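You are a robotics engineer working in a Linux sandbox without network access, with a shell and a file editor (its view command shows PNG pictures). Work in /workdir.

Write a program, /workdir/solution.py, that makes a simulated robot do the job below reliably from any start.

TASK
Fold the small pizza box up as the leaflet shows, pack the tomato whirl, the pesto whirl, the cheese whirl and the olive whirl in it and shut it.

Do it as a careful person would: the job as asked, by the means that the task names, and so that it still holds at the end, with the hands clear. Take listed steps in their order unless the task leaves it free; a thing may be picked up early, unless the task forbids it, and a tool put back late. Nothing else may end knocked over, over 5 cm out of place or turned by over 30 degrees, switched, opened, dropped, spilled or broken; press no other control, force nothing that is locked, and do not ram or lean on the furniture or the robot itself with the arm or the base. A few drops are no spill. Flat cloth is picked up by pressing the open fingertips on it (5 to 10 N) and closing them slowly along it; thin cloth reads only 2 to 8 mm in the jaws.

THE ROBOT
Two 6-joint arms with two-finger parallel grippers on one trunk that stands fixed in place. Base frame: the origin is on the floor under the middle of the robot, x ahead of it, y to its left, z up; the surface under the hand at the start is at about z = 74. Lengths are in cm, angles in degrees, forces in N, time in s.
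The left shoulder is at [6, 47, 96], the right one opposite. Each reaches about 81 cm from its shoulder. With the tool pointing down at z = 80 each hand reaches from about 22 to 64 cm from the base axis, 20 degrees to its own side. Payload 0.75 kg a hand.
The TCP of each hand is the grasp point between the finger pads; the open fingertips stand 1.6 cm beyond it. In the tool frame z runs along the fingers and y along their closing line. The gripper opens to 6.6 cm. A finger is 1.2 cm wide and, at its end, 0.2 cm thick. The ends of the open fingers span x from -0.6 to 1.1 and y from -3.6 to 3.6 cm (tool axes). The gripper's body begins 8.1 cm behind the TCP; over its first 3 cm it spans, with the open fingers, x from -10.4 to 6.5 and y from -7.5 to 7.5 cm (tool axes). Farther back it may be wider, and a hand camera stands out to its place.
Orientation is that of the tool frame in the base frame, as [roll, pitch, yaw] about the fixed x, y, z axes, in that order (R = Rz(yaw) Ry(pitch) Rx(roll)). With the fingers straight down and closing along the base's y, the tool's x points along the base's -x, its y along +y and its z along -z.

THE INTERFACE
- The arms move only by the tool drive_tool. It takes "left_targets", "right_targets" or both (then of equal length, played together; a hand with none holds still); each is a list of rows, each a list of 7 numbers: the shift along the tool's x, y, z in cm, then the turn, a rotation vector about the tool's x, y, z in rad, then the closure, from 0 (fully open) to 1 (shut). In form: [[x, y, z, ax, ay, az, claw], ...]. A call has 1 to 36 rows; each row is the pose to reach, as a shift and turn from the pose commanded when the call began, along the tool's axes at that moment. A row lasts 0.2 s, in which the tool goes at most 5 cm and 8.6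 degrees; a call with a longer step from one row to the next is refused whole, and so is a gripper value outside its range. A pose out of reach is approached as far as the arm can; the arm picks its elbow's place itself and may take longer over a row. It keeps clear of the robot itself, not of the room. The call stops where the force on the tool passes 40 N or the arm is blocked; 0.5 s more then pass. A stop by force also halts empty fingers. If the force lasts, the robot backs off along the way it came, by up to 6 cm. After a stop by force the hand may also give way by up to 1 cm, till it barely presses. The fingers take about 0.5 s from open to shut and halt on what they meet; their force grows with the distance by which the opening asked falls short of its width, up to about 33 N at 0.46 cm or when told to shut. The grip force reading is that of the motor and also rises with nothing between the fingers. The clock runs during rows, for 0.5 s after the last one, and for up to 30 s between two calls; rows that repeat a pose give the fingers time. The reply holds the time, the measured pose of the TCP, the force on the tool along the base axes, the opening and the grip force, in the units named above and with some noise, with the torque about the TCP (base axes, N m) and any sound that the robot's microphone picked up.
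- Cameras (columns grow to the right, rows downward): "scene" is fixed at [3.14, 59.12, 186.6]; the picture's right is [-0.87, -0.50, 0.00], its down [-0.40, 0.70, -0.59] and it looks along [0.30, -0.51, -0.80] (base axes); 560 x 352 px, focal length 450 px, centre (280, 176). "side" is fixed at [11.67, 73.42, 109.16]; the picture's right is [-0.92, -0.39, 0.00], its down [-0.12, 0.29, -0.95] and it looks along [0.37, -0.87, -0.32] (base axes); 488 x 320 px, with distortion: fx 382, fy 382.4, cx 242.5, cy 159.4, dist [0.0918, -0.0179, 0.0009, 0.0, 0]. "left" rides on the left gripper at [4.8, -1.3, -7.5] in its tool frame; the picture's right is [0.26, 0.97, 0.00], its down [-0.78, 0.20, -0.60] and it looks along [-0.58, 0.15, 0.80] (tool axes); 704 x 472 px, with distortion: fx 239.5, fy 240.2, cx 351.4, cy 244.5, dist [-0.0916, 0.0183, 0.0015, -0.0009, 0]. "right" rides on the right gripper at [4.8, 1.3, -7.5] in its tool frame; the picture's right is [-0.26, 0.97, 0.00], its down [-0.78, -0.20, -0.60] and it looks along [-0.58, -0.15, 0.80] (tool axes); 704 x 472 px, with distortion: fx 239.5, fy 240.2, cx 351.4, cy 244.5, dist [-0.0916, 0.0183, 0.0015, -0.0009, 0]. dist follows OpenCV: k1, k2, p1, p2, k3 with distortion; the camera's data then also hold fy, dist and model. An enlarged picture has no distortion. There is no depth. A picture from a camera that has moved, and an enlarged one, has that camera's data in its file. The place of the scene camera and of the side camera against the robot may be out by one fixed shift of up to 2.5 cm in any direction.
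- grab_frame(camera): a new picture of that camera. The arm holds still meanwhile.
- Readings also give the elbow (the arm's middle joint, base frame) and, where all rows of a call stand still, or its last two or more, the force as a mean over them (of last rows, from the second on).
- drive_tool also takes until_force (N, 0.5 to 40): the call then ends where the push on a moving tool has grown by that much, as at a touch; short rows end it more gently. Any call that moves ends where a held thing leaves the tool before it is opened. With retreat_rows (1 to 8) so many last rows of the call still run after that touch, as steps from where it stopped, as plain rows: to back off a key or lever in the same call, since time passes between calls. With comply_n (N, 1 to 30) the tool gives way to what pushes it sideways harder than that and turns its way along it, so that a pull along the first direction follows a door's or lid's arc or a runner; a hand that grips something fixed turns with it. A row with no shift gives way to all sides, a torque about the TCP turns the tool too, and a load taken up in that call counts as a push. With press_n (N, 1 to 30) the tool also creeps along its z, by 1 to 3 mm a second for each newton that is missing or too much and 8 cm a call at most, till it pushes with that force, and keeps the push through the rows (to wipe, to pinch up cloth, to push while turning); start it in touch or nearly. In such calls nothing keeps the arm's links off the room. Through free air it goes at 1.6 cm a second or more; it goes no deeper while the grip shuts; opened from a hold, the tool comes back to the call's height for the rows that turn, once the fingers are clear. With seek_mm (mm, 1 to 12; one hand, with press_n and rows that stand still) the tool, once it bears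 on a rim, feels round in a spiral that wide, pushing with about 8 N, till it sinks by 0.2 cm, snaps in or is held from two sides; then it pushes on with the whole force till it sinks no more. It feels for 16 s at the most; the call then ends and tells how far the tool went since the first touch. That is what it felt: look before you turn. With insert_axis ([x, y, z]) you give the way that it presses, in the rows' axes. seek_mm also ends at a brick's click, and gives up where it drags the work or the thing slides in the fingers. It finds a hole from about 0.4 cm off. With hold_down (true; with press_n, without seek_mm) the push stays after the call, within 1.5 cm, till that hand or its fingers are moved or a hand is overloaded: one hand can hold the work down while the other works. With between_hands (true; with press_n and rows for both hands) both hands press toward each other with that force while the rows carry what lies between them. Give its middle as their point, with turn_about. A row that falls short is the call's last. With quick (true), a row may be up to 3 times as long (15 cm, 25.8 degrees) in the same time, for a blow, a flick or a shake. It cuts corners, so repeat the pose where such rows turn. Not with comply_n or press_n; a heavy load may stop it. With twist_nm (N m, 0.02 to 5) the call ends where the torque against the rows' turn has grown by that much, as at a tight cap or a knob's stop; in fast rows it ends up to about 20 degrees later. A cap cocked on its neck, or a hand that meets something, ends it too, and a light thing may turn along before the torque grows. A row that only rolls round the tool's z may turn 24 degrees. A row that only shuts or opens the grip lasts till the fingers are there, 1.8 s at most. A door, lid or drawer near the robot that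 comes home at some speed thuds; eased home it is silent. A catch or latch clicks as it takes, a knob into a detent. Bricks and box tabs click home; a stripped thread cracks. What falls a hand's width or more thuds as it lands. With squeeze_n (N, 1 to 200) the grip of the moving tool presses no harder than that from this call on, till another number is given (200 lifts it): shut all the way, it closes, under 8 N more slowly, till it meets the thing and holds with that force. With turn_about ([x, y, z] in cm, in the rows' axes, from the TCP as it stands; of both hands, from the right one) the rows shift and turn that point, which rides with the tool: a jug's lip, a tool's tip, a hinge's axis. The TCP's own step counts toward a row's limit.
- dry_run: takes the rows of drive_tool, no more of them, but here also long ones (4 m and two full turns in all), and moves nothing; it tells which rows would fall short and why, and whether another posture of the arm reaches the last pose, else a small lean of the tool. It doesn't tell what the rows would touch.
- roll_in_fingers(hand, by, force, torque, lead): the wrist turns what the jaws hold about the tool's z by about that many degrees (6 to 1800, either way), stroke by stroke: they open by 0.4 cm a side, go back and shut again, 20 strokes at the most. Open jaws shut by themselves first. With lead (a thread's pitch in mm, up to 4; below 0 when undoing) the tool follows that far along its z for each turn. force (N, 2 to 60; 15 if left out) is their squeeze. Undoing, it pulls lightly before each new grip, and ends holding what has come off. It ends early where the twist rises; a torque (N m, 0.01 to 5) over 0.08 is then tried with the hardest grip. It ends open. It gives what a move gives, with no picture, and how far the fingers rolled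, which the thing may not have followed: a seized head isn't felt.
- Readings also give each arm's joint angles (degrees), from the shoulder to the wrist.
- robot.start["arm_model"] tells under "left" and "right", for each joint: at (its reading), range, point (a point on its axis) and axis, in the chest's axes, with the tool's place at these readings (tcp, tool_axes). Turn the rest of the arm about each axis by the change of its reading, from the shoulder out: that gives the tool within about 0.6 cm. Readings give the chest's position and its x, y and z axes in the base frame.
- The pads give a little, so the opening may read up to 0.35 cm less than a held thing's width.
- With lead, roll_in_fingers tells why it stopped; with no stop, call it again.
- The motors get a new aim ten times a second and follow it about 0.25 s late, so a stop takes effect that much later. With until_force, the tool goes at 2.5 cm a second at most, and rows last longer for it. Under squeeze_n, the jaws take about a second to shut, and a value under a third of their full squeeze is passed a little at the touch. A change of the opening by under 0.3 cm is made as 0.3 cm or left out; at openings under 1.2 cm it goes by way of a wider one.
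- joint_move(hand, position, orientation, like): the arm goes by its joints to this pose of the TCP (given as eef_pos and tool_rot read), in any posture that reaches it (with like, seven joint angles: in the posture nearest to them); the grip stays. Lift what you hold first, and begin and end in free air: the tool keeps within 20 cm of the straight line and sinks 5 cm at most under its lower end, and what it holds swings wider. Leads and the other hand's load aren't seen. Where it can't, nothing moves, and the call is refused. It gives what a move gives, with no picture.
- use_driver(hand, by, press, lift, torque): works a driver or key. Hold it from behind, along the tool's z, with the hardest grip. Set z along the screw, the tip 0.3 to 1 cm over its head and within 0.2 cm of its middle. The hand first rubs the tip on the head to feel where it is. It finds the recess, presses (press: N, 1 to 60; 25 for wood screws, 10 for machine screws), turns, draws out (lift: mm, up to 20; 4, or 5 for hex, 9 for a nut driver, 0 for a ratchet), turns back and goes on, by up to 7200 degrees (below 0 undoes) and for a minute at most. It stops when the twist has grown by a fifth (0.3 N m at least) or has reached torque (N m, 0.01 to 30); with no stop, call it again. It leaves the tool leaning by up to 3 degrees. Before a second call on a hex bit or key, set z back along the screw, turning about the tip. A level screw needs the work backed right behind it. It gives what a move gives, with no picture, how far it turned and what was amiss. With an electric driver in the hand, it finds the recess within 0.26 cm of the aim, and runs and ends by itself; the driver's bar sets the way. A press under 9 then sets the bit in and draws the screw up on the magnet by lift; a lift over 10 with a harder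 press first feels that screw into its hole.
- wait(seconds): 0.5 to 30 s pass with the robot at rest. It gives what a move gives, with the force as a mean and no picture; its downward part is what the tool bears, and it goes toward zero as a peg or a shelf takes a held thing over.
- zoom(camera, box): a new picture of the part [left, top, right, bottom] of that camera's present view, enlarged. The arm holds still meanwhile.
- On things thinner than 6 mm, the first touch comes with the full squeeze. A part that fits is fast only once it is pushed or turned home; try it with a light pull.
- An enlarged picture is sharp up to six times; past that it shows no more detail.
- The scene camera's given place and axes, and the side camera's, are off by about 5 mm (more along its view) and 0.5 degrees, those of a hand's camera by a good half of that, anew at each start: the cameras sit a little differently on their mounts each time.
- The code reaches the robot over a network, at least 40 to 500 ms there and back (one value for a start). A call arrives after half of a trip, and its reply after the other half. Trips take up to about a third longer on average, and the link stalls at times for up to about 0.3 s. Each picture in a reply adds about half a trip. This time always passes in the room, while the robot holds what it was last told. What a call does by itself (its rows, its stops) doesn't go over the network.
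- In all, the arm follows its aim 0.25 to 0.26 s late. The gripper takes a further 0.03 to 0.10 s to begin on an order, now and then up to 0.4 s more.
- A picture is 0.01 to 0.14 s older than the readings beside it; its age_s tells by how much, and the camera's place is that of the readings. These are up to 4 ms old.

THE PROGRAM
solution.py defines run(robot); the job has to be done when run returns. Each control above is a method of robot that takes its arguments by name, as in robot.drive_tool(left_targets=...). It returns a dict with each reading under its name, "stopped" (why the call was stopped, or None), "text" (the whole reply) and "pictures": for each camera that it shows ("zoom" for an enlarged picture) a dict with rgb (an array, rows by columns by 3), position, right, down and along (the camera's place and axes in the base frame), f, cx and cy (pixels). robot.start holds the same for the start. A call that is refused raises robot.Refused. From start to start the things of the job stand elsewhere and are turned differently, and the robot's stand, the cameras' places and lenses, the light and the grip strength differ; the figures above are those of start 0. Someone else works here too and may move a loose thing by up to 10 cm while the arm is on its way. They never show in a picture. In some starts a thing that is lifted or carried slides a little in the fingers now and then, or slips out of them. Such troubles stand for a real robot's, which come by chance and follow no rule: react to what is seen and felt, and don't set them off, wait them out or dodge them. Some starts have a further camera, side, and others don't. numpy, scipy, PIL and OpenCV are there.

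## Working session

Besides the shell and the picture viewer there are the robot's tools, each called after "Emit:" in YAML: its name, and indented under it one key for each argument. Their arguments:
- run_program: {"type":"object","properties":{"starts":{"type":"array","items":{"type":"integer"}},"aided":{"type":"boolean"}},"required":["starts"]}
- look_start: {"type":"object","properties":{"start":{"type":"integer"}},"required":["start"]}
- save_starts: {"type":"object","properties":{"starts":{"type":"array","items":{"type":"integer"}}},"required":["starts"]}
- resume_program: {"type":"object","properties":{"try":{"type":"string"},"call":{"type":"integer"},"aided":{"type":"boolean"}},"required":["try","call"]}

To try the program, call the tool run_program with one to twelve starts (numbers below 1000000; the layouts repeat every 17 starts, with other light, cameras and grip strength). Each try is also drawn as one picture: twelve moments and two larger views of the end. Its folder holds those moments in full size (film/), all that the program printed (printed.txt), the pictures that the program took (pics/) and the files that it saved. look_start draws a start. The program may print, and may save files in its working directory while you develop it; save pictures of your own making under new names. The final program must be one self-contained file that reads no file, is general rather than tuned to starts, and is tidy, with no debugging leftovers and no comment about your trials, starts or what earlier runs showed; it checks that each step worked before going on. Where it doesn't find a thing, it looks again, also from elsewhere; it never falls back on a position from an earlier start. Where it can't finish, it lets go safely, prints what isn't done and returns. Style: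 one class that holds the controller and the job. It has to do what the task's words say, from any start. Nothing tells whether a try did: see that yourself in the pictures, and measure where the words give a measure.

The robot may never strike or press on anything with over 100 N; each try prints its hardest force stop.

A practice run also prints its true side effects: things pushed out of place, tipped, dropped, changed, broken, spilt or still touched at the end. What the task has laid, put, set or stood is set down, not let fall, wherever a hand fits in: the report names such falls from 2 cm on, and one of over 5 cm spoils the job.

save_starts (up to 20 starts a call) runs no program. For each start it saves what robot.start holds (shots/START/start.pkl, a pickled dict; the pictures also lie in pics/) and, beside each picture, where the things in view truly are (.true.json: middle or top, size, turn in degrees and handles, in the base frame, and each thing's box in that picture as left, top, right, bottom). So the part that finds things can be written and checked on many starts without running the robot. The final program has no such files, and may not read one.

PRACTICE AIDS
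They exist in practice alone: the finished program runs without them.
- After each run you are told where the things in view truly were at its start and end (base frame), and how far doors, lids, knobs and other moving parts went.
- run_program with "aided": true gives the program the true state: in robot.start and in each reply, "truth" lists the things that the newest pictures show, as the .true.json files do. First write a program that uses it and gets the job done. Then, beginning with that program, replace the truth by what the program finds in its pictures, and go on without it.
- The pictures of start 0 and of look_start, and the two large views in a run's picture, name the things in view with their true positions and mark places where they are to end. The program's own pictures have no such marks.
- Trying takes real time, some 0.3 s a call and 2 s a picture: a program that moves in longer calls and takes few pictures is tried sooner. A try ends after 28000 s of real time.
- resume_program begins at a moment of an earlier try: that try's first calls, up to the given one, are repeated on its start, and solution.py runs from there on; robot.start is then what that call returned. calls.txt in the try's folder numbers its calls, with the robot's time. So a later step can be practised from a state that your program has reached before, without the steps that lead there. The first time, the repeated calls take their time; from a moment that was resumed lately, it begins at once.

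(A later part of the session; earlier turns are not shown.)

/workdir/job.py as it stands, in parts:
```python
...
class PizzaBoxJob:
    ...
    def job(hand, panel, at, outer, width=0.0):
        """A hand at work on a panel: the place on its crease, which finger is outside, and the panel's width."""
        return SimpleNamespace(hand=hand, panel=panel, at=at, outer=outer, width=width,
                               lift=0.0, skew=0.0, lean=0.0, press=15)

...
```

```bash
cd /workdir && sed -n 1,353p p4_job.py
```

```text
    # ------------------------------------------------------------------ placing the box

    def facing(self, hand):
        """The azimuth from this hand's end of the box toward the other."""
        return self.yaw + (90 if hand == "left" else -90)

    def hover(self, hand, place, shapes=()):
        """Bring the hand over a pose that depends on the box, look, and correct till it is there."""
        for _ in range(4):
            self.travel(hand, place())
            self.look(hand, shapes)
            if np.linalg.norm(place().tip - self.pose(hand)[0]) < 1.5:
                return

    def carried_to(self, places, points):
        """Points that go with the box, were it at each of these places (x, y, yaw)."""
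        x, y, z = self.in_box(np.array(points)).T
        moved = places[:, :1] + 1j * places[:, 1:2] + (x + 1j * y) * np.exp(1j * np.radians(places[:, 2:]))
        return np.stack(np.broadcast_arrays(moved.real, moved.imag, z + self.state[PLACE][2]), -1)

    def off_whirls(self, points):
        """The level distance of each point from the nearest loose whirl."""
        return np.linalg.norm(points[..., None, :2] - self.loose[:, :2], axis=-1).min(-1)

    def slack(self, places, work):
        """For each place of the box, the least room that it and these poses of the hands have to spare."""
        card, level = self.carried_to(places, self.outline()[::6]), self.state[PLACE][2]
        borne = [self.spot(x, y) for x in (-6, 6) for y in (-6, 6)]
        margins = [self.limit - card[..., 0], self.off_whirls(card) - np.where(card[..., 2] > level + 8, 9, 7)]
        for hand, goals in work.items():
            body = self.carried_to(places, np.vstack([goal.tip + (BODY - TIP) @ goal.frame.T for goal in goals]))
            wrists = self.carried_to(places, [goal.tip - HAND * goal.frame[:, 2] for goal in goals])
            reach = np.linalg.norm(wrists - self.arms[hand].points[1], axis=2)
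            margins += [REACH - reach, reach - 28, (body[..., ::2] - PLATFORM).max(2),
                        np.where(body[..., 2] < level + 4, 2 * (self.off_whirls(body) - 6.5), 9)]
            borne += [goal.tip + goal.finger * goal.frame[:, 1] for goal in goals if goal.push.any()]
        beyond = self.carried_to(places, borne)[..., :2] @ self.table[:, :2].T + self.table[:, 2]
        return np.hstack(margins + [-1 - beyond.max(2)]).min(1)

    def walls(self):
        """The walls that stand, so that the box can be taken by them."""
        return [wall for wall in ("front", "right side", "left side") if self.angle(wall) > 60]

    def arrange(self, home, **work):
        """Move the box, if need be, to where the hands can take up these poses; an idle hand is parked."""
        yaws = np.arange(156, 235, 6) if self.walls() else self.yaw
        grid = np.stack(np.meshgrid(np.arange(28, 49), np.arange(0, 27), yaws), -1).reshape(-1, 3)
        places = np.vstack([[*self.state[PLACE][:2], self.yaw], grid])
        scores = (np.minimum(self.slack(places, work), 2) - 0.1 * np.linalg.norm(places[:, :2] - home, axis=1)
                  - 0.06 * np.abs(self.wrap(places[:, 2] - 180)))
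        best = places[scores.argmax()]
        if scores[0] < scores.max() - 1 and not self.is_at(best):
            self.park("right")
            self.bring(best)
        for hand in HANDS:
            if hand not in work:
                self.park(hand)

    def is_at(self, place):
        turned = abs(self.wrap(place[2] - self.yaw)) > 5 and self.walls()
        return np.linalg.norm(place[:2] - self.state[PLACE][:2]) < 1.5 and not turned

    def handle(self, place):
        """The wall by which the left hand best slides the box to a place, if it can get at any."""
        def merit(wall):
            return min(self.slack(ends, {"left": [self.on_wall(wall, 0)]}).sum(), 0) + (wall == "front")

        ends = np.array([[*self.state[PLACE][:2], self.yaw], place])
        return max([wall for wall in self.walls() if self.on_wall(wall, 0).tip[0] > PLATFORM[0] + 6.5],
                   key=merit, default=None)

    def bring(self, place):
        """Slide the box to a place (x, y, yaw): by a wall if one stands, else under the fingertips."""
        def above():
            return self.on_wall(self.handle(place), OPEN, 12) if self.handle(place) else self.on_base(8)

        pulls = 0
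        for _ in range(7):
            self.hover("left", above)
            if self.is_at(place) or pulls == 2:
                return
            wall, shift = self.handle(place), np.r_[place[:2] - self.state[PLACE][:2], 0]
            if wall:
                self.pull(wall, shift, self.wrap(place[2] - self.yaw))
                pulls += 1
            else:
                self.drag(shift * min(1.4, 8 / np.linalg.norm(shift)))
        self.look("left")

    def on_base(self, height, press=0.0):
        return self.goal(self.spot(0, 0, height), self.pointing(self.facing("left")), OPEN, -press * UP)

    def drag(self, shift):
        """Press the left fingertips on the base and slide it; it follows them only in part."""
        self.settle("left", self.on_base(1.2))
        self.go("left", self.on_base(CARD), self.on_base(CARD, 10), step=0.5)
        self.state[PLACE] += shift
        self.move("left", self.on_base(CARD, 10), step=0.7)
        self.lift("left", 8)
        self.state[PLACE] -= 0.35 * shift
        self.disturb(0.5 + 0.2 * np.linalg.norm(shift), 3)

    def on_wall(self, wall, gap, height=2.5):
        """The left hand's jaws round the finished front wall or a side wall."""
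        if wall == "front":
            return self.goal(self.spot(0, -8.28, height), self.pointing(self.yaw + 180), gap)
        out = SIDES[wall.split()[0]] * (8.15 + 3 / np.tan(np.radians(self.angle(wall))))
        return self.goal(self.spot(out, -2, height), self.pointing(self.facing("left")), gap)

    def pull(self, wall, shift, turn):
        """Take a wall in the left hand's jaws and slide the box by it."""
        self.settle("left", self.on_wall(wall, 3.5, 6.5))
        self.go("left", self.on_wall(wall, 3.5), step=1)
        self.go("left", self.goal(gap=0), hold=4, squeeze_n=10)
        goals = []
        for _ in range(6):
            self.state[PLACE] += shift / 6
            self.state[TURN] += turn / 6 * UP
            goals.append(self.on_wall(wall, 0))
        self.disturb(0.5 + 0.05 * np.linalg.norm(shift), 3 + 0.1 * abs(turn))
        self.go("left", *goals, step=1, turn=3, hold=2)
        self.go("left", self.on_wall(wall, 3.5), self.goal(rest=2), self.on_wall(wall, OPEN, 12), squeeze_n=200)

    def pinning(self, hand, y, height=CARD, press=0.0, rest=0):
        frame = self.pointing(self.yaw + 90, 30, self.facing(hand))
        return self.goal(self.spot(0, y, height), frame, OPEN, -press * UP, rest=rest)

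    def pin(self, hand, y):
        """Hold the blank down on its middle line with the open fingertips."""
        self.hover(hand, lambda: self.pinning(hand, y, 10))
        self.settle(hand, self.pinning(hand, y, 1.5))
        self.go(hand, self.pinning(hand, y, press=1, rest=2), self.pinning(hand, y, press=12), step=0.5)

    # ------------------------------------------------------------------ sides, wings and flap

    @staticmethod
    def job(hand, panel, at, outer, width=0.0):
        """A hand at work on a panel: the place on its crease, which finger is outside, and the panel's width."""
        return SimpleNamespace(hand=hand, panel=panel, at=at, outer=outer, width=width,
                               lift=0.0, skew=0.0, lean=0.0, press=15)

    def jaws(self, job, inside, roll, width, height=CARD, press=0.0, gap=None, rest=0):
        """The hand astride a crease: one fingertip this far inside it, and rolled about that tip."""
        inward = -self.way(*self.outward[self.index[job.panel]])
        toward = np.degrees(np.arctan2(inward[1], inward[0])) + job.skew
        across = -inward * np.cos(np.radians(roll)) + UP * np.sin(np.radians(roll))
        tip = self.spot(*job.at, height + job.lift + 0.008 * abs(job.lean)) + inside * inward + width / 2 * across
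        frame = self.rot(inward, job.lean) @ self.pointing(toward + 90 * job.outer, -roll, toward)
        return self.goal(tip, frame, width if gap is None else gap, -press * UP, -job.outer * width / 2 * (roll > -4.5), rest)

    def feel_table(self, job, inside):
        """Touch the table with the outer fingertip, to learn its height more exactly than the camera tells."""
        job.lift = 0.0
        touch = self.jaws(job, inside, -9, OPEN, 1.03, 9)
        touch.finger = job.outer * OPEN / 2
        self.travel(job.hand, self.jaws(job, inside, -9, OPEN, 1.9), 0.2)
        self.go(job.hand, self.jaws(job, inside, -9, OPEN, 1.6), touch, step=0.5, hold=1)
        tip, frame = self.pose(job.hand)
        height = self.in_box(tip + touch.finger * frame[:, 1])[2]
        job.lift = height if -0.4 < height < 0.8 else 0.0

    def span(self, job, inside, angle, roll):
        """The opening at which the outer finger touches the panel."""
        angle, roll, radius = np.radians(angle), np.radians(roll), np.linspace(0, job.width, 60)
        x = -radius * np.cos(angle) - CARD / 2 * np.sin(angle) - inside
        z = radius * np.sin(angle) - CARD / 2 * (1 + np.cos(angle))
        across, up = z * np.sin(roll) - x * np.cos(roll), x * np.sin(roll) + z * np.cos(roll)
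        return across[up >= 0].max() if (up >= 0).any() else across[-1]

    def prise(self, job, most):
        """Raise a flat or low panel: pinch its edge against a fingertip on its neighbour and roll the hand."""
        hand, press, angle = job.hand, job.press, np.radians(self.angle(job.panel))
        edge, rise = job.width * np.cos(angle), max(job.width * np.sin(angle) - CARD / 2, 0)
        inside, flat = OPEN - edge, rise < 0.8
        if flat:
            self.feel_table(job, inside - 0.7)
            above = self.jaws(job, inside - 0.5, -8, OPEN, 1.8)
            inside, roll, widest = inside + 0.5, 14, OPEN - 1.4
            landing = [self.jaws(job, inside - 1, -8, OPEN, 0.85, rest=1), self.jaws(job, inside, -8, OPEN, 0.85),
                       self.jaws(job, inside, -3.9, OPEN, 0.41, press + 3)]
            tilts = np.r_[np.linspace(-3.9, 1.5, 8), np.linspace(3, roll, 7)]
            pinch = [self.jaws(job, inside - shut / 4, tilt, OPEN - shut / 2, max(CARD, -0.105 * tilt),
                               press + np.interp(tilt, (6, roll), (3, 0)), OPEN - 1.4 * shut)
                     for tilt, shut in zip(tilts, np.interp(tilts, (-4.7, -0.8), (0, 1)))]
        else:
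            above, roll, widest = self.jaws(job, inside - 0.5, 0, OPEN, 1.6), 0, OPEN
            landing = [self.jaws(job, inside - 0.5, 0, OPEN, 0.6), self.jaws(job, inside, 0, OPEN, 0.6),
                       self.jaws(job, inside, 0, OPEN, press=1, rest=1), self.jaws(job, inside, 0, OPEN, press=press)]
            pinch = [self.jaws(job, inside, 0, OPEN, press=press, gap=OPEN - 2, rest=4)]
        self.travel(hand, above, 0.2)
        held = self.move(hand, *landing, step=0.4, turn=2) and self.move(hand, *pinch, squeeze_n=9 + 3 * flat)
        job.press = press if held else max(press - 2, 11)
        width, reached = self.opening(hand), 0
        inside -= (OPEN - width) / 2
        reach = width - edge
        self.arms[hand].gap = min(width - 0.5, widest)
        for rolls in np.linspace(roll, most, 7)[1:].reshape(3, 2):
            if not held or (flat and self.opening(hand) < min(width - 0.45, widest + 0.1)):
                break
            goals = []
            for roll in rolls:
                along = min(rise + reach * np.sin(np.radians(roll)), job.width)
                width = np.sqrt(job.width ** 2 - along ** 2) + reach * np.cos(np.radians(roll))
                goals.append(self.jaws(job, inside, roll, width, press=press, gap=min(width - 0.5, widest)))
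            reached = roll + np.degrees(np.arcsin(along / job.width))
            held = self.move(hand, *goals, turn=3, carrying=True, squeeze_n=9)
        self.let_go(job, inside, roll)
        return reached

    def bend(self, job, target, most):
        """Fold a steep panel over: one fingertip holds its neighbour down while the other closes on it."""
        hand, angle = job.hand, self.angle(job.panel)
        inside = min(OPEN - job.width * np.cos(np.radians(angle)) - 0.6, job.width + 0.3)
        self.travel(hand, self.jaws(job, inside, 0, OPEN, 1.5), 0.2)
        self.go(hand, self.jaws(job, inside, 0, OPEN, press=1, rest=2), self.jaws(job, inside, 0, OPEN, press=12), step=0.5)
        for angles in np.linspace(angle, target, 16).reshape(4, 4):
            rolls = np.clip(0.8 * (angles - max(angle, 65)), 0, most)
            goals = [self.jaws(job, inside, roll, self.span(job, inside, bent, roll), press=np.interp(bent, (80, 130), (12, 18)))
                     for bent, roll in zip(angles, rolls)]
            if not self.move(hand, *goals, turn=4, squeeze_n=200):
                break
        self.let_go(job, inside, rolls[-1])

    def let_go(self, job, inside, roll):
        """Open the jaws about the inner fingertip, so that the panel springs back freely, and lift the hand."""
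        self.arms[job.hand].gap = self.opening(job.hand)
        for press in (10, 2, 0):
            if self.move(job.hand, self.jaws(job, inside, 0.6 * roll, OPEN, press=press),
                         self.jaws(job, inside, 0.3 * roll, OPEN, press=0.4 * press),
                         self.jaws(job, inside, 0.1 * roll, OPEN, 0.8), self.jaws(job, inside, 0, OPEN, 7),
                         step=1.5, turn=4, squeeze_n=200):
                return
        raise Stuck(f"the {job.hand} hand is caught")

    def fold_poses(self, *jobs):
        return [self.jaws(job, inside, roll, OPEN, press=roll > 0) for job in jobs
                for inside, roll in ((OPEN - job.width - 1, -9), (OPEN - job.width, 44), (job.width, 20))]

    def fold(self, job, home, rest, target, most):
        """Crease a panel that lies beside a flat one, in stages, till it stays at about the angle of rest."""
        bends = 0
        for tries in range(18):
            guess = self.angle(job.panel)
            self.arrange(home, **{job.hand: self.fold_poses(job)})
            touched = tries or guess > 5
            if touched:
                self.expect(job.panel, guess, 15)
            self.hover(job.hand, lambda: self.jaws(job, np.interp(guess, (35, 70), (1.5, 6)), 0, OPEN, 9))
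            if touched and self.angle(job.panel) < 21:
                self.expect(job.panel, 9, 7)
                self.hover(job.hand, lambda: self.jaws(job, 9, 0, OPEN, 9))
            angle = self.angle(job.panel)
            if angle >= rest + 5 - 5 * min(bends, 3):
                return
            if angle > 12:
                job.skew = job.lean = 0.0
            elif tries and angle < 5:
                job.skew, job.lean = self.random.uniform(-1, 1, 2) * SKEW
            if angle < 50:
                reached = self.prise(job, 41 if angle < 12 else 32 if angle < 22 else 46 if angle < 35 else most)
            else:
                reached = min(target, 135) if angle < 58 else target
                self.bend(job, reached, most)
                bends += reached == target
            self.expect(job.panel, (max(0.6 * reached - 8, angle) + angle) / 2, 15)
            self.disturb()
        raise Stuck(f"the {job.panel} doesn't stay up")

    def fold_sides(self):
        jobs = [self.job("left", f"{side} side", (8.15 * sign, -2), -sign, 5.1) for side, sign in SIDES.items()]
        self.arrange((40, 17), left=self.fold_poses(*jobs))
        here = np.array([[*self.state[PLACE][:2], self.yaw]])
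        for job in sorted(jobs, key=lambda job: -min(self.slack(here, {"left": self.fold_poses(job)})[0], 1)):
            self.fold(job, (40, 17), 73, 146, 40)

    def fold_wings(self):
        for side, sign in SIDES.items():
            self.fold(self.job("right", f"{side} wing", (7.7 * sign, 24), sign, 4.3), (38, 14), 86, 172, 30)

    def fold_flap(self):
        self.fold(self.job("right", "flap", (0, 30.05), -1, 4.3), (38, 14), 40, 125, 30)

    # ------------------------------------------------------------------ the ears

    def fork(self, side, end, flip, angle, gap, lift=0.0, wall=86):
        """The jaws round an ear from above, with the ear and its side wall at these angles."""
        name, y = f"{side} {end} ear", 12.6 if end == "back" else -12.6
        point = self.placed(name, (SIDES[side] * 10.6, y), {name: angle, f"{side} side": wall})[0]
        across = flip * self.placed(name, (0, 0), {name: angle, f"{side} side": 90})[1][:, 2]
        return self.goal(point + lift * UP, np.c_[np.cross(UP, across), across, -UP], gap)

    def fold_ear(self, side, end, target):
        """Take an ear between the left hand's fingers and turn it well past square."""
        name, rest = f"{side} {end} ear", 0.6 * (target - 12)
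        flip = min((1, -1), key=lambda flip: self.strain(
            "left", [self.fork(side, end, flip, angle, 0) for angle in (0, 50, 100, 150)]))
        self.expect(name, self.angle(name), 7)
        for _ in range(4):
            self.hover("left", lambda: self.fork(side, end, flip, self.angle(name), OPEN, 8))
            first, wall = self.angle(name), self.angle(f"{side} side")
            if first > 72:
                return
            self.settle("left", self.fork(side, end, flip, first, 4, 4.5, wall))
            self.go("left", self.fork(side, end, flip, first, 4, 0, wall), self.fork(side, end, flip, first, 0.6), step=1, hold=3)
            self.go("left", *[self.fork(side, end, flip, angle, 0.6) for angle in np.linspace(first, target, 18)], hold=2)
            self.go("left", *[self.fork(side, end, flip, angle, 0.6) for angle in np.linspace(target, rest, 8)],
                    self.fork(side, end, flip, rest, 2.5), self.goal(rest=2), self.fork(side, end, flip, rest, 2.5, 8))
            self.expect(name, rest - 6, 15)
            self.disturb(0.3, 1, 3)
        raise Stuck(f"the {name} doesn't stay in")

    def fold_ears(self, end):
        forks = [self.fork(side, end, 1, angle, 0) for side in SIDES for angle in (0, 70, 150)]
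        self.arrange((38, 17), left=forks, right=[self.pinning("right", 24, press=1)])
        self.pin("right", 24)
        for side in SIDES:
            self.fold_ear(side, end, 152 if end == "front" else 156)
        self.lift("right")

    def round_corner(self, side, angle, flip, height=3.2):
        """One fingertip outside the side wall and the other behind its back ear, with the ear at this angle."""
        sign, sine, cosine = SIDES[side], np.sin(np.radians(angle)), np.cos(np.radians(angle))
        room = np.interp(angle, (60, 80, 105, 170), (1.1, 1.0, 0.25, 0.15))
        anvil = self.spot(sign * (8.15 + room), np.interp(angle, (60, 150), (6.6, 4.2)), height)
        pusher = self.spot(sign * (8.15 - 4.1 * sine + room * cosine), 8.33 + 4.1 * cosine + room * sine, height)
        across = flip * self.unit(pusher - anvil)
        return self.goal((anvil + pusher) / 2, np.c_[np.cross(UP, across), across, -UP],
                         min(np.linalg.norm(pusher - anvil), OPEN))

    def square_ear(self, side):
        """Squeeze a back ear flat against its side wall, so that it stays square."""
        name = f"{side} back ear"
        for pinches in range(4):
            self.arrange((38, 18), left=[self.round_corner(side, angle, 1) for angle in (65, 170)])
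            flip = min((1, -1), key=lambda flip: self.strain("left", [self.round_corner(side, angle, flip) for angle in (65, 170)]))
            self.hover("left", lambda: self.round_corner(side, 62, flip, 12))
            if pinches and self.angle(name) > 90 - 4 * pinches:
                return
            first = np.clip(self.angle(name) - 15, 55, 70)
            self.settle("left", self.round_corner(side, first, flip, 6.5))
            self.go("left", self.round_corner(side, first, flip), step=1)
            goals = [self.round_corner(side, angle, flip) for angle in np.linspace(first, 178, 16)]
            self.move("left", *goals, hold=2)
            self.go("left", *goals[::-2], goals[0], self.round_corner(side, first, flip, 12))
            self.expect(name, 90, 8)
            self.disturb(2, 4)
        raise Stuck(f"the {name} doesn't stay square")

    def square_ears(self):
        for side in SIDES:
            self.square_ear(side)

    # ------------------------------------------------------------------ the front wall
```

```bash
cd /workdir && sed -n 452,703p p4_job.py; cat p9_tail.py build.sh
```

```text
            self.expect(f"{side} front ear", self.angle(f"{side} front ear") + 5, 5)
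        self.disturb(0.3, 1)

    def rolling(self, reach, front, top, inner, clear=0.0, press=0.0):
        """One fingertip on the outside of the inner wall and the other behind the front wall, at these angles."""
        upper = self.on_strip(reach, front, top, inner) - [clear, 0]
        height = min(3.6 * np.sin(np.radians(front)), upper[1])
        inside = min(-height / np.tan(np.radians(front)) - 0.2, upper[0] - 0.47 * (upper[1] - height))
        return self.astride(upper, (inside, height), press)

    def roll_strip(self):
        """Push the strip over the ears with one finger while the other props the front wall."""
        now = [self.angle(name) for name in STRIP]
        start = self.rolling(1.6, *now, 2)
        before = start.tip - 2.5 * start.frame[:, 2]
        self.settle("left", self.goal(before + 5 * UP, start.frame, start.gap), 1)
        self.settle("left", self.goal(before, start.frame, start.gap))
        stages = ((1.6, (0, 0, 0), 0), (1.6, (55, 25, 25), 0), (1.5, (75, 35, 30), 0), (1.4, (88, 45, 30), 1),
                  (1.3, (90, 62, 35), 3), (1.3, (90, 80, 40), 5), (1.3, (90, 97, 45), 7), (2.4, (90, 94, 50), 4),
                  (3.4, (90, 92, 54), 3))
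        path = [self.rolling(reach, *np.maximum(angles, now), 0, press) for reach, angles, press in stages]
        self.go("left", start, *path[:5], step=0.6, turn=3)
        self.go("right", self.on_back_ears(5.6, 4.6), self.on_back_ears(7.5, 6), self.on_back_ears(13, OPEN), step=0.8)
        for goal in (*path[5:], self.astride((2.9, 1), (-0.9, 1.7), 3)):
            self.go("left", goal, step=0.6, turn=3)

    def pinch_wall(self):
        """Close the jaws on the inner wall, little by little, while they turn upright."""
        job = self.job("left", "front", (0, -8.65), 1)
        for inside, roll in zip(np.linspace(2.6, 0.8, 7), np.linspace(11, 0, 7)):
            height = 1 + 0.1 * (2.6 - inside)
            width = (inside + 0.15) * np.cos(np.radians(roll)) + (5.25 - height) * np.sin(np.radians(roll))
            self.go("left", self.jaws(job, inside, roll, width, height, 3, width - 0.3), hold=2, squeeze_n=20)

    def stroke_wall(self):
        """Squeeze the inner wall till its tabs are over their slots, stroke it down and let go."""
        self.go("left", self.goal(gap=0), hold=4, squeeze_n=30)
        self.go("left", self.goal(gap=0), hold=2, squeeze_n=8)
        if self.opening("left") < 1.3:
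            self.move("left", self.jaws(self.job("left", "front", (0, -8.65), 1), 0.8, 0, 0.9, 0.8, 13, 0), hold=3)
        self.arms["left"].gap = self.opening("left")
        self.go("left", self.astride((1.8, 1.2), (-1, 1.2)), self.astride((2.3, 1.5), (-4.3, 1.5), rest=2),
                self.astride((2.3, 10), (-4.3, 10)), step=1.5, squeeze_n=200)
        self.disturb(1, 3, 2)
        self.hover("left", lambda: self.on_top(12), SHAPES[4:])

    def on_top(self, height, press=0.0):
        """The left hand's open fingertips on the top of the front wall."""
        return self.goal(self.spot(0, -8.1, height), self.pointing(self.facing("left")), OPEN, -press * UP)

    def seat_tabs(self):
        """Press on the rolled wall till both tabs have clicked into their slots."""
        for most in (20, 24, 26):
            if self.angle("front") < 75:
                break
            self.travel("left", self.on_top(6.5), 0.2)
            self.move("left", self.on_top(5.6), self.on_top(5.4, most / 2), self.on_top(5.4, most), step=0.4, hold=4)
            self.lift("left", 7)
            self.look("left", SHAPES[4:])
            if self.clicks >= 2 or self.angle("front") < 75:
                return self.angle("front") > 75
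            self.settle("left", self.astride((2.3, 6.5), (-1.5, 6.5)))
            self.go("left", self.astride((2.3, 1.1), (-1.5, 1.1)), step=1)
            self.stroke_wall()
        return False

    def roll_front(self):
        """Roll the strip over the front ears and press its tabs home."""
        if min(self.angle(f"{side} back ear") for side in SIDES) < 72:
            self.fold_ears("back")
        poses = [self.rolling(2.5, 42, 30, 13), self.astride((2.9, 1), (-0.9, 1.7)), self.on_top(5)]
        self.arrange((38, 17), left=poses, right=[self.on_back_ears(5, OPEN)])
        self.look_at_strip(SHAPES[3:])
        if self.angle("front") < 75:
            self.hold_sides()
            self.look("left")
            self.clicks = 0
            self.roll_strip()
            self.pinch_wall()
            self.stroke_wall()
        if not self.seat_tabs():
            raise Stuck("the tabs aren't in their slots")
        for name in (*STRIP, "left side", "right side", "left front ear", "right front ear"):
            self.expect(name, 90, 1)
        self.disturb(0.3, 1)

    # ------------------------------------------------------------------ the back wall and the lid

    def by_wing(self, back, gap, above=0.0):
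        """The right hand's jaws on the outer corner of the right wing, with the back wall this far up."""
        point = self.placed("right wing", (10.6, 26.3), {"back": back, "lid": 0, "right wing": 90})[0]
        return self.goal(point + above * UP, self.pointing(self.facing("right")), gap)

    def raise_lid(self):
        """Lift the lid by a wing, far enough to get behind it afterwards."""
        first = self.angle("back")
        self.settle("right", self.by_wing(first, 3.5, 3))
        self.go("right", self.by_wing(first, 3.5), step=1)
        self.go("right", self.goal(gap=0), hold=4, squeeze_n=10)
        self.move("right", *[self.by_wing(back, 0) for back in np.linspace(first, 65, 13)], step=1.5, hold=1)
        self.go("right", *[self.by_wing(back, 0) for back in np.linspace(65, 25, 6)], self.by_wing(25, 3),
                self.goal(rest=2), self.by_wing(25, 3, 7), squeeze_n=200)
        self.expect("back", 19, 10)

    def on_lid(self, reach, back, lid, clear=0.0):
        """A place on the outside of the lid, as y and z in the box frame, at these angles."""
        point, turn = self.placed("lid", (0, 13.75 + reach), {"back": back, "lid": lid})
        return self.in_box(point - (CARD / 2 + clear) * turn[:, 2])[1:]

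    def behind(self, y, z, lean, width=None):
        """The right hand's open jaws behind the lid, one above the other, placed by the upper fingertip."""
        width = np.clip(z - 4, 1.5, OPEN) if width is None else width
        return self.jaws(self.job("right", "back", (0, 8.65), -1), 8.65 - y, -lean, width, z)

    def under(self, back, lid, clear=0.0):
        """The right hand's upper finger under the lid's far edge, at these angles."""
        slant = np.radians(max(60, back + lid))
        return self.behind(*(self.on_lid(16.3, back, lid, clear) - 2.5 * np.array([np.cos(slant), np.sin(slant)])), 55)

    def push_lid(self):
        """Push the sloping lid up by its far edge till the back wall is upright."""
        first, lid = self.angle("back"), self.angle("lid")
        y, z = self.on_lid(16.3, first, lid)
        self.travel("right", self.behind(y + 3, z + 4, 55), 0.2)
        self.go("right", self.behind(y + 2, z - 2, 55), self.under(first, lid, 1))
        self.go("right", *[self.under(back, lid) for back in np.linspace(first, 98, 11)], step=1.5, hold=1)

    def stand_back(self):
        """Crease the back wall, so that it stays half raised, while the left hand holds the base down."""
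        if min(self.angle(f"{side} wing") for side in SIDES) < 70:
            self.fold_wings()
        self.find_whirls()
        poses = [self.by_wing(0, 0), self.by_wing(65, 0), self.behind(31.5, 3.5, 55), self.under(15, 0, 1), self.under(98, 0)]
        self.arrange((37, 9), left=[self.pinning("left", 2)], right=poses)
        self.pin("left", 2)
        for _ in range(3):
            self.hover("right", lambda: self.by_wing(self.angle("back"), OPEN, 8))
            if self.angle("back") > 12:
                break
            self.raise_lid()
            self.disturb(0.3, 1)
        else:
            raise Stuck("the lid doesn't come off the table")
        lid = self.angle("lid")
        self.push_lid()
        self.go("right", *[self.under(back, lid) for back in (85, 70, 55, 45, 30)], step=1.5)
        tip = self.pose("right")[0]
        self.go("right", self.goal(tip + self.way(0, 5)), self.goal(tip + self.way(0, 6, 8)))
        self.lift("left")
        self.expect("back", 33, 8)
        self.expect("lid", lid, 4)
        self.disturb(0.3, 1)
        self.look("left")

    def over_hinge(self, lid, back_off=0.0):
        """The right hand with one fingertip on the lid and the other against the back wall."""
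        y, z = self.on_lid(5.5, 90, lid)
        run, drop = 8.8 + back_off - y, z - 4.0
        return self.behind(y, z, np.degrees(np.arctan2(drop, run)), min(np.hypot(run, drop), OPEN))

    def lid_felt(self):
        """The lid's angle, were it against the right hand's fingertips with the back wall upright."""
        tip, frame = self.pose("right")
        tips = [self.in_box(tip + sign * self.opening("right") / 2 * frame[:, 1]) for sign in (1, -1)]
        return max([np.degrees(np.arctan2(8.65 - y, z - 5.25)) for _, y, z in tips if y < 7.5], default=0)

    def before(self, y, z, push=(0, 0), lean=48):
        """The left hand's open fingertips side by side, placed by their upper corners, pushing inward and down."""
        frame = self.pointing(self.yaw - 90, lean, self.yaw + 90)
        return self.goal(self.spot(0, y, z) - 0.55 * frame[:, 0], frame, OPEN, self.way(0, push[0], -push[1]))

    def on_flap(self, lid, slant, clear=0.0, push=0.0):
        """The left hand on the flap, above the front wall, with the flap at this angle from straight up."""
        reach = min(self.on_lid(16.3, 90, lid)[1] - 6.9, 2.9)
        point, turn = self.placed("flap", (0, 30.05 + reach), {"back": 90, "lid": lid, "flap": slant - lid})
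        return self.before(*self.in_box(point - (CARD / 2 + clear) * turn[:, 2])[1:], (push, 0))

    def look_at_lid(self, shapes=()):
        self.disturb(0.5, 2)
        self.travel("left", self.before(-12, 18, lean=60), 2)
        self.look("left", shapes)

    def push_back(self):
        """Push the back wall upright under a lid that is already creased."""
        def on_wall(back, clear=0.0):
            return self.behind(*(self.on_lid(-1.9, back, 0, clear) + [-0.4, 0.6]), 55, 0.7)

        first = self.angle("back")
        self.travel("right", on_wall(90, 8), 0.2)
        self.go("right", on_wall(first, 1.5), *[on_wall(back) for back in np.linspace(first, 90, 5)], step=0.7)

    def lower_lid(self):
        """Tip the lid over till its wings are in the box, while the left hand keeps the box from sliding."""
        self.hover("left", lambda: self.before(-13, 12, lean=60))
        self.settle("left", self.before(-10.5, 4.3))
        self.go("left", self.before(-8.8, 4.3), step=0.7)
        if self.angle("back", "lid") < 75:
            self.push_lid()
            first = min(self.lid_felt(), 60)
            for reach, lid in ((11, 14), (9, 20), (7.5, 28), (6.3, 35), (5.5, 42)):
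                lid = max(lid, first)
                self.go("right", self.behind(*self.on_lid(reach, 90, lid), min(52, 82 - lid), OPEN), step=1)
        else:
            self.push_back()
            first = np.clip(self.angle("lid"), 46, 64)
        for lid, back_off in ((46, 1.0), (52, 0.5), (58, 0.3), (64, 0.2), (70, 0.1)):
            if lid >= first - 3:
                self.go("right", self.over_hinge(lid, back_off), step=0.7, turn=3)
        self.go("left", self.before(-13, 4.3), self.before(-14, 12))

    def tuck_flap(self):
        """Push the flap behind the front wall with the left hand while the right one takes the lid down."""
        aim = 70
        for _ in range(5):
            self.expect("back", 89, 2.3)
            self.expect("lid", self.lid_felt(), 7)
            self.look_at_lid()
            first = self.angle("lid")
            if abs(first - 67) < 3.5:
                break
            aim += np.clip(67 - first, -8, 8)
            self.go("right", self.over_hinge(aim), step=0.5)
        else:
            raise Stuck("the wings don't go into the box")
        slant = first + min(self.angle("flap") - 5, 50)
        self.settle("left", self.on_flap(first, slant, 2))
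        self.go("left", *[self.on_flap(first, slant, 0, 4 * (slant > 160)) for slant in np.linspace(slant + 5, 184, 7)], step=0.7)
        for lid in np.linspace(first, 80, 6)[1:]:
            self.go("left", self.on_flap(lid, 183, 0, 4), step=0.5)
            self.go("right", self.over_hinge(aim + 1.25 * (lid - first)), step=0.5)
        self.go("left", self.before(-10, 7.5), self.before(-10, 11), step=1.5)
        self.move("right", self.over_hinge(aim + 88 - first), step=0.5)
        self.go("left", self.before(-5, 11), self.before(-5, 6.5), step=1)
        self.move("left", self.before(-5, 6.2, (0, 10)), hold=3)
        self.lift("left")
        self.go("right", self.over_hinge(65, 2))
        self.lift("right")

    def is_shut(self):
        return self.angle("back", "lid") > 174

    def shut(self):
        if not self.is_shut():
            self.arrange((36, 7), left=[self.before(-8.8, 4.3), self.before(-5, 11)],
                         right=[self.under(33, 0), self.over_hinge(46), self.over_hinge(90)])
            self.lower_lid()
            self.tuck_flap()
            self.park("right")
            self.look_at_lid(LIDS)
        if not self.is_shut():
            raise Stuck("the lid has sprung open")


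def run(robot):
    PizzaBoxJob(robot).run()
cd /workdir; cat p0_head.py p1_arm.py p2_box.py p3_see.py p4_job.py p5_pack.py p9_tail.py > job.py
```

```bash
cd /workdir && cp job.py old/job_099.py && mkdir -p old/p099 && cp p[0-9]_*.py old/p099/ && awk 'length>120 {print FILENAME": "FNR": "$0}' p[0-9]_*.py; python3 - <<'E'
import ast,re
src=open('/workdir/job.py').read()
t=ast.parse(src)
names=[n.name for n in ast.walk(t) if isinstance(n,ast.FunctionDef)]
for n in names:
    if len(re.findall(r'\b'+n+r'\b',src))<2: print('unused',n)
for n in t.body:
    if isinstance(n,ast.Assign):
        for x in ast.walk(n.targets[0]):
            if isinstance(x,ast.Name) and len(re.findall(r'\b'+x.id+r'\b',src))<2: print('unused const',x.id)
for f in ast.walk(t):
    if isinstance(f,ast.FunctionDef):
        st={x.id for x in ast.walk(f) if isinstance(x,ast.Name) and isinstance(x.ctx,ast.Store)}|{a.arg for a in f.args.args}
        ld={x.id for x in ast.walk(f) if isinstance(x,ast.Name) and isinstance(x.ctx,ast.Load)}
        u=st-ld-{'_','self'}
        if u: print(f.name,u)
E
python3 -m pyflakes job.py 2>&1 | head; cat ed.py
```

```text
p1_arm.py: 59:         return min((self.inverse(hand, goal.tip, goal.frame, seed + [0, 0, 0, 0, 0, roll], 3) for roll in (0, 110, -110)),
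p2_box.py: 35:                     fold = -1 if other < 0 else other if self.parent[other] == i else i if self.parent[i] == other else -1
p3_see.py: 352:             found.append(SimpleNamespace(top=(plane[i - 2:i + 3, j - 2:j + 3] * weight).sum((0, 1)) / weight.sum(), score=score[i, j],
p4_job.py: 149:         return self.goal(tip, frame, width if gap is None else gap, -press * UP, -job.outer * width / 2 * (roll > -4.5), rest)
p4_job.py: 215:         self.go(hand, self.jaws(job, inside, 0, OPEN, press=1, rest=2), self.jaws(job, inside, 0, OPEN, press=12), step=0.5)
p4_job.py: 218:             goals = [self.jaws(job, inside, roll, self.span(job, inside, bent, roll), press=np.interp(bent, (80, 130), (12, 18)))
p4_job.py: 304:             self.go("left", self.fork(side, end, flip, first, 4, 0, wall), self.fork(side, end, flip, first, 0.6), step=1, hold=3)
p4_job.py: 305:             self.go("left", *[self.fork(side, end, flip, angle, 0.6) for angle in np.linspace(first, target, 18)], hold=2)
p4_job.py: 335:             flip = min((1, -1), key=lambda flip: self.strain("left", [self.round_corner(side, angle, flip) for angle in (65, 170)]))
p4_job.py: 357:         goal = self.jaws(self.job("left", "front", (0, -8.65), 1), inside + width * np.cos(np.radians(roll)), roll, width,
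p4_job.py: 397:         path = [(inside - 1.2, low), (inside + 0.7, low), (-9.7, 1.6), (-9.2, 2.8), (-8.1, 4.9), (-6.4, 6.8), (-4.2, 8.2),
p4_job.py: 584:         poses = [self.by_wing(0, 0), self.by_wing(65, 0), self.behind(31.5, 3.5, 55), self.under(15, 0, 1), self.under(98, 0)]
p4_job.py: 678:         self.go("left", *[self.on_flap(first, slant, 0, 4 * (slant > 160)) for slant in np.linspace(slant + 5, 184, 7)], step=0.7)
p5_pack.py: 46:         for x, y in ([] if self.loose is None else [self.loose.mean(0)[:2] - [3, 0]]) + [(40, -34), (50, -20), (46, -6), (32, -22)]:
p5_pack.py: 81:             whirl = min(self.whirls(view, top, 12, top[2] if near else None), key=lambda seen: np.linalg.norm(seen.top - top), default=None)
p5_pack.py: 106:         self.go("right", self.goal(gap=6.1, rest=3), self.goal(goal.tip + 2.6 * UP), self.goal(goal.tip + 11 * UP, gap=OPEN),
p5_pack.py: 167:         order = [lambda whirl: -whirl.red, lambda whirl: whirl.red + 0.4 * whirl.light] + 2 * [lambda whirl: -whirl.light]
unused __init__
python3.13: No module named pyflakes
def sub(f,a,b,n=1):
    f='/workdir/'+f; s=open(f).read(); assert s.count(a)>=1,(f,a); assert n==0 or s.count(a)==n,(f,a,s.count(a)); open(f,'w').write(s.replace(a,b))
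def swap(f,start,end,new):
    f='/workdir/'+f; s=open(f).read(); i=s.index(start); j=s.index(end,i+1); open(f,'w').write(s[:i]+new+s[j:])
```

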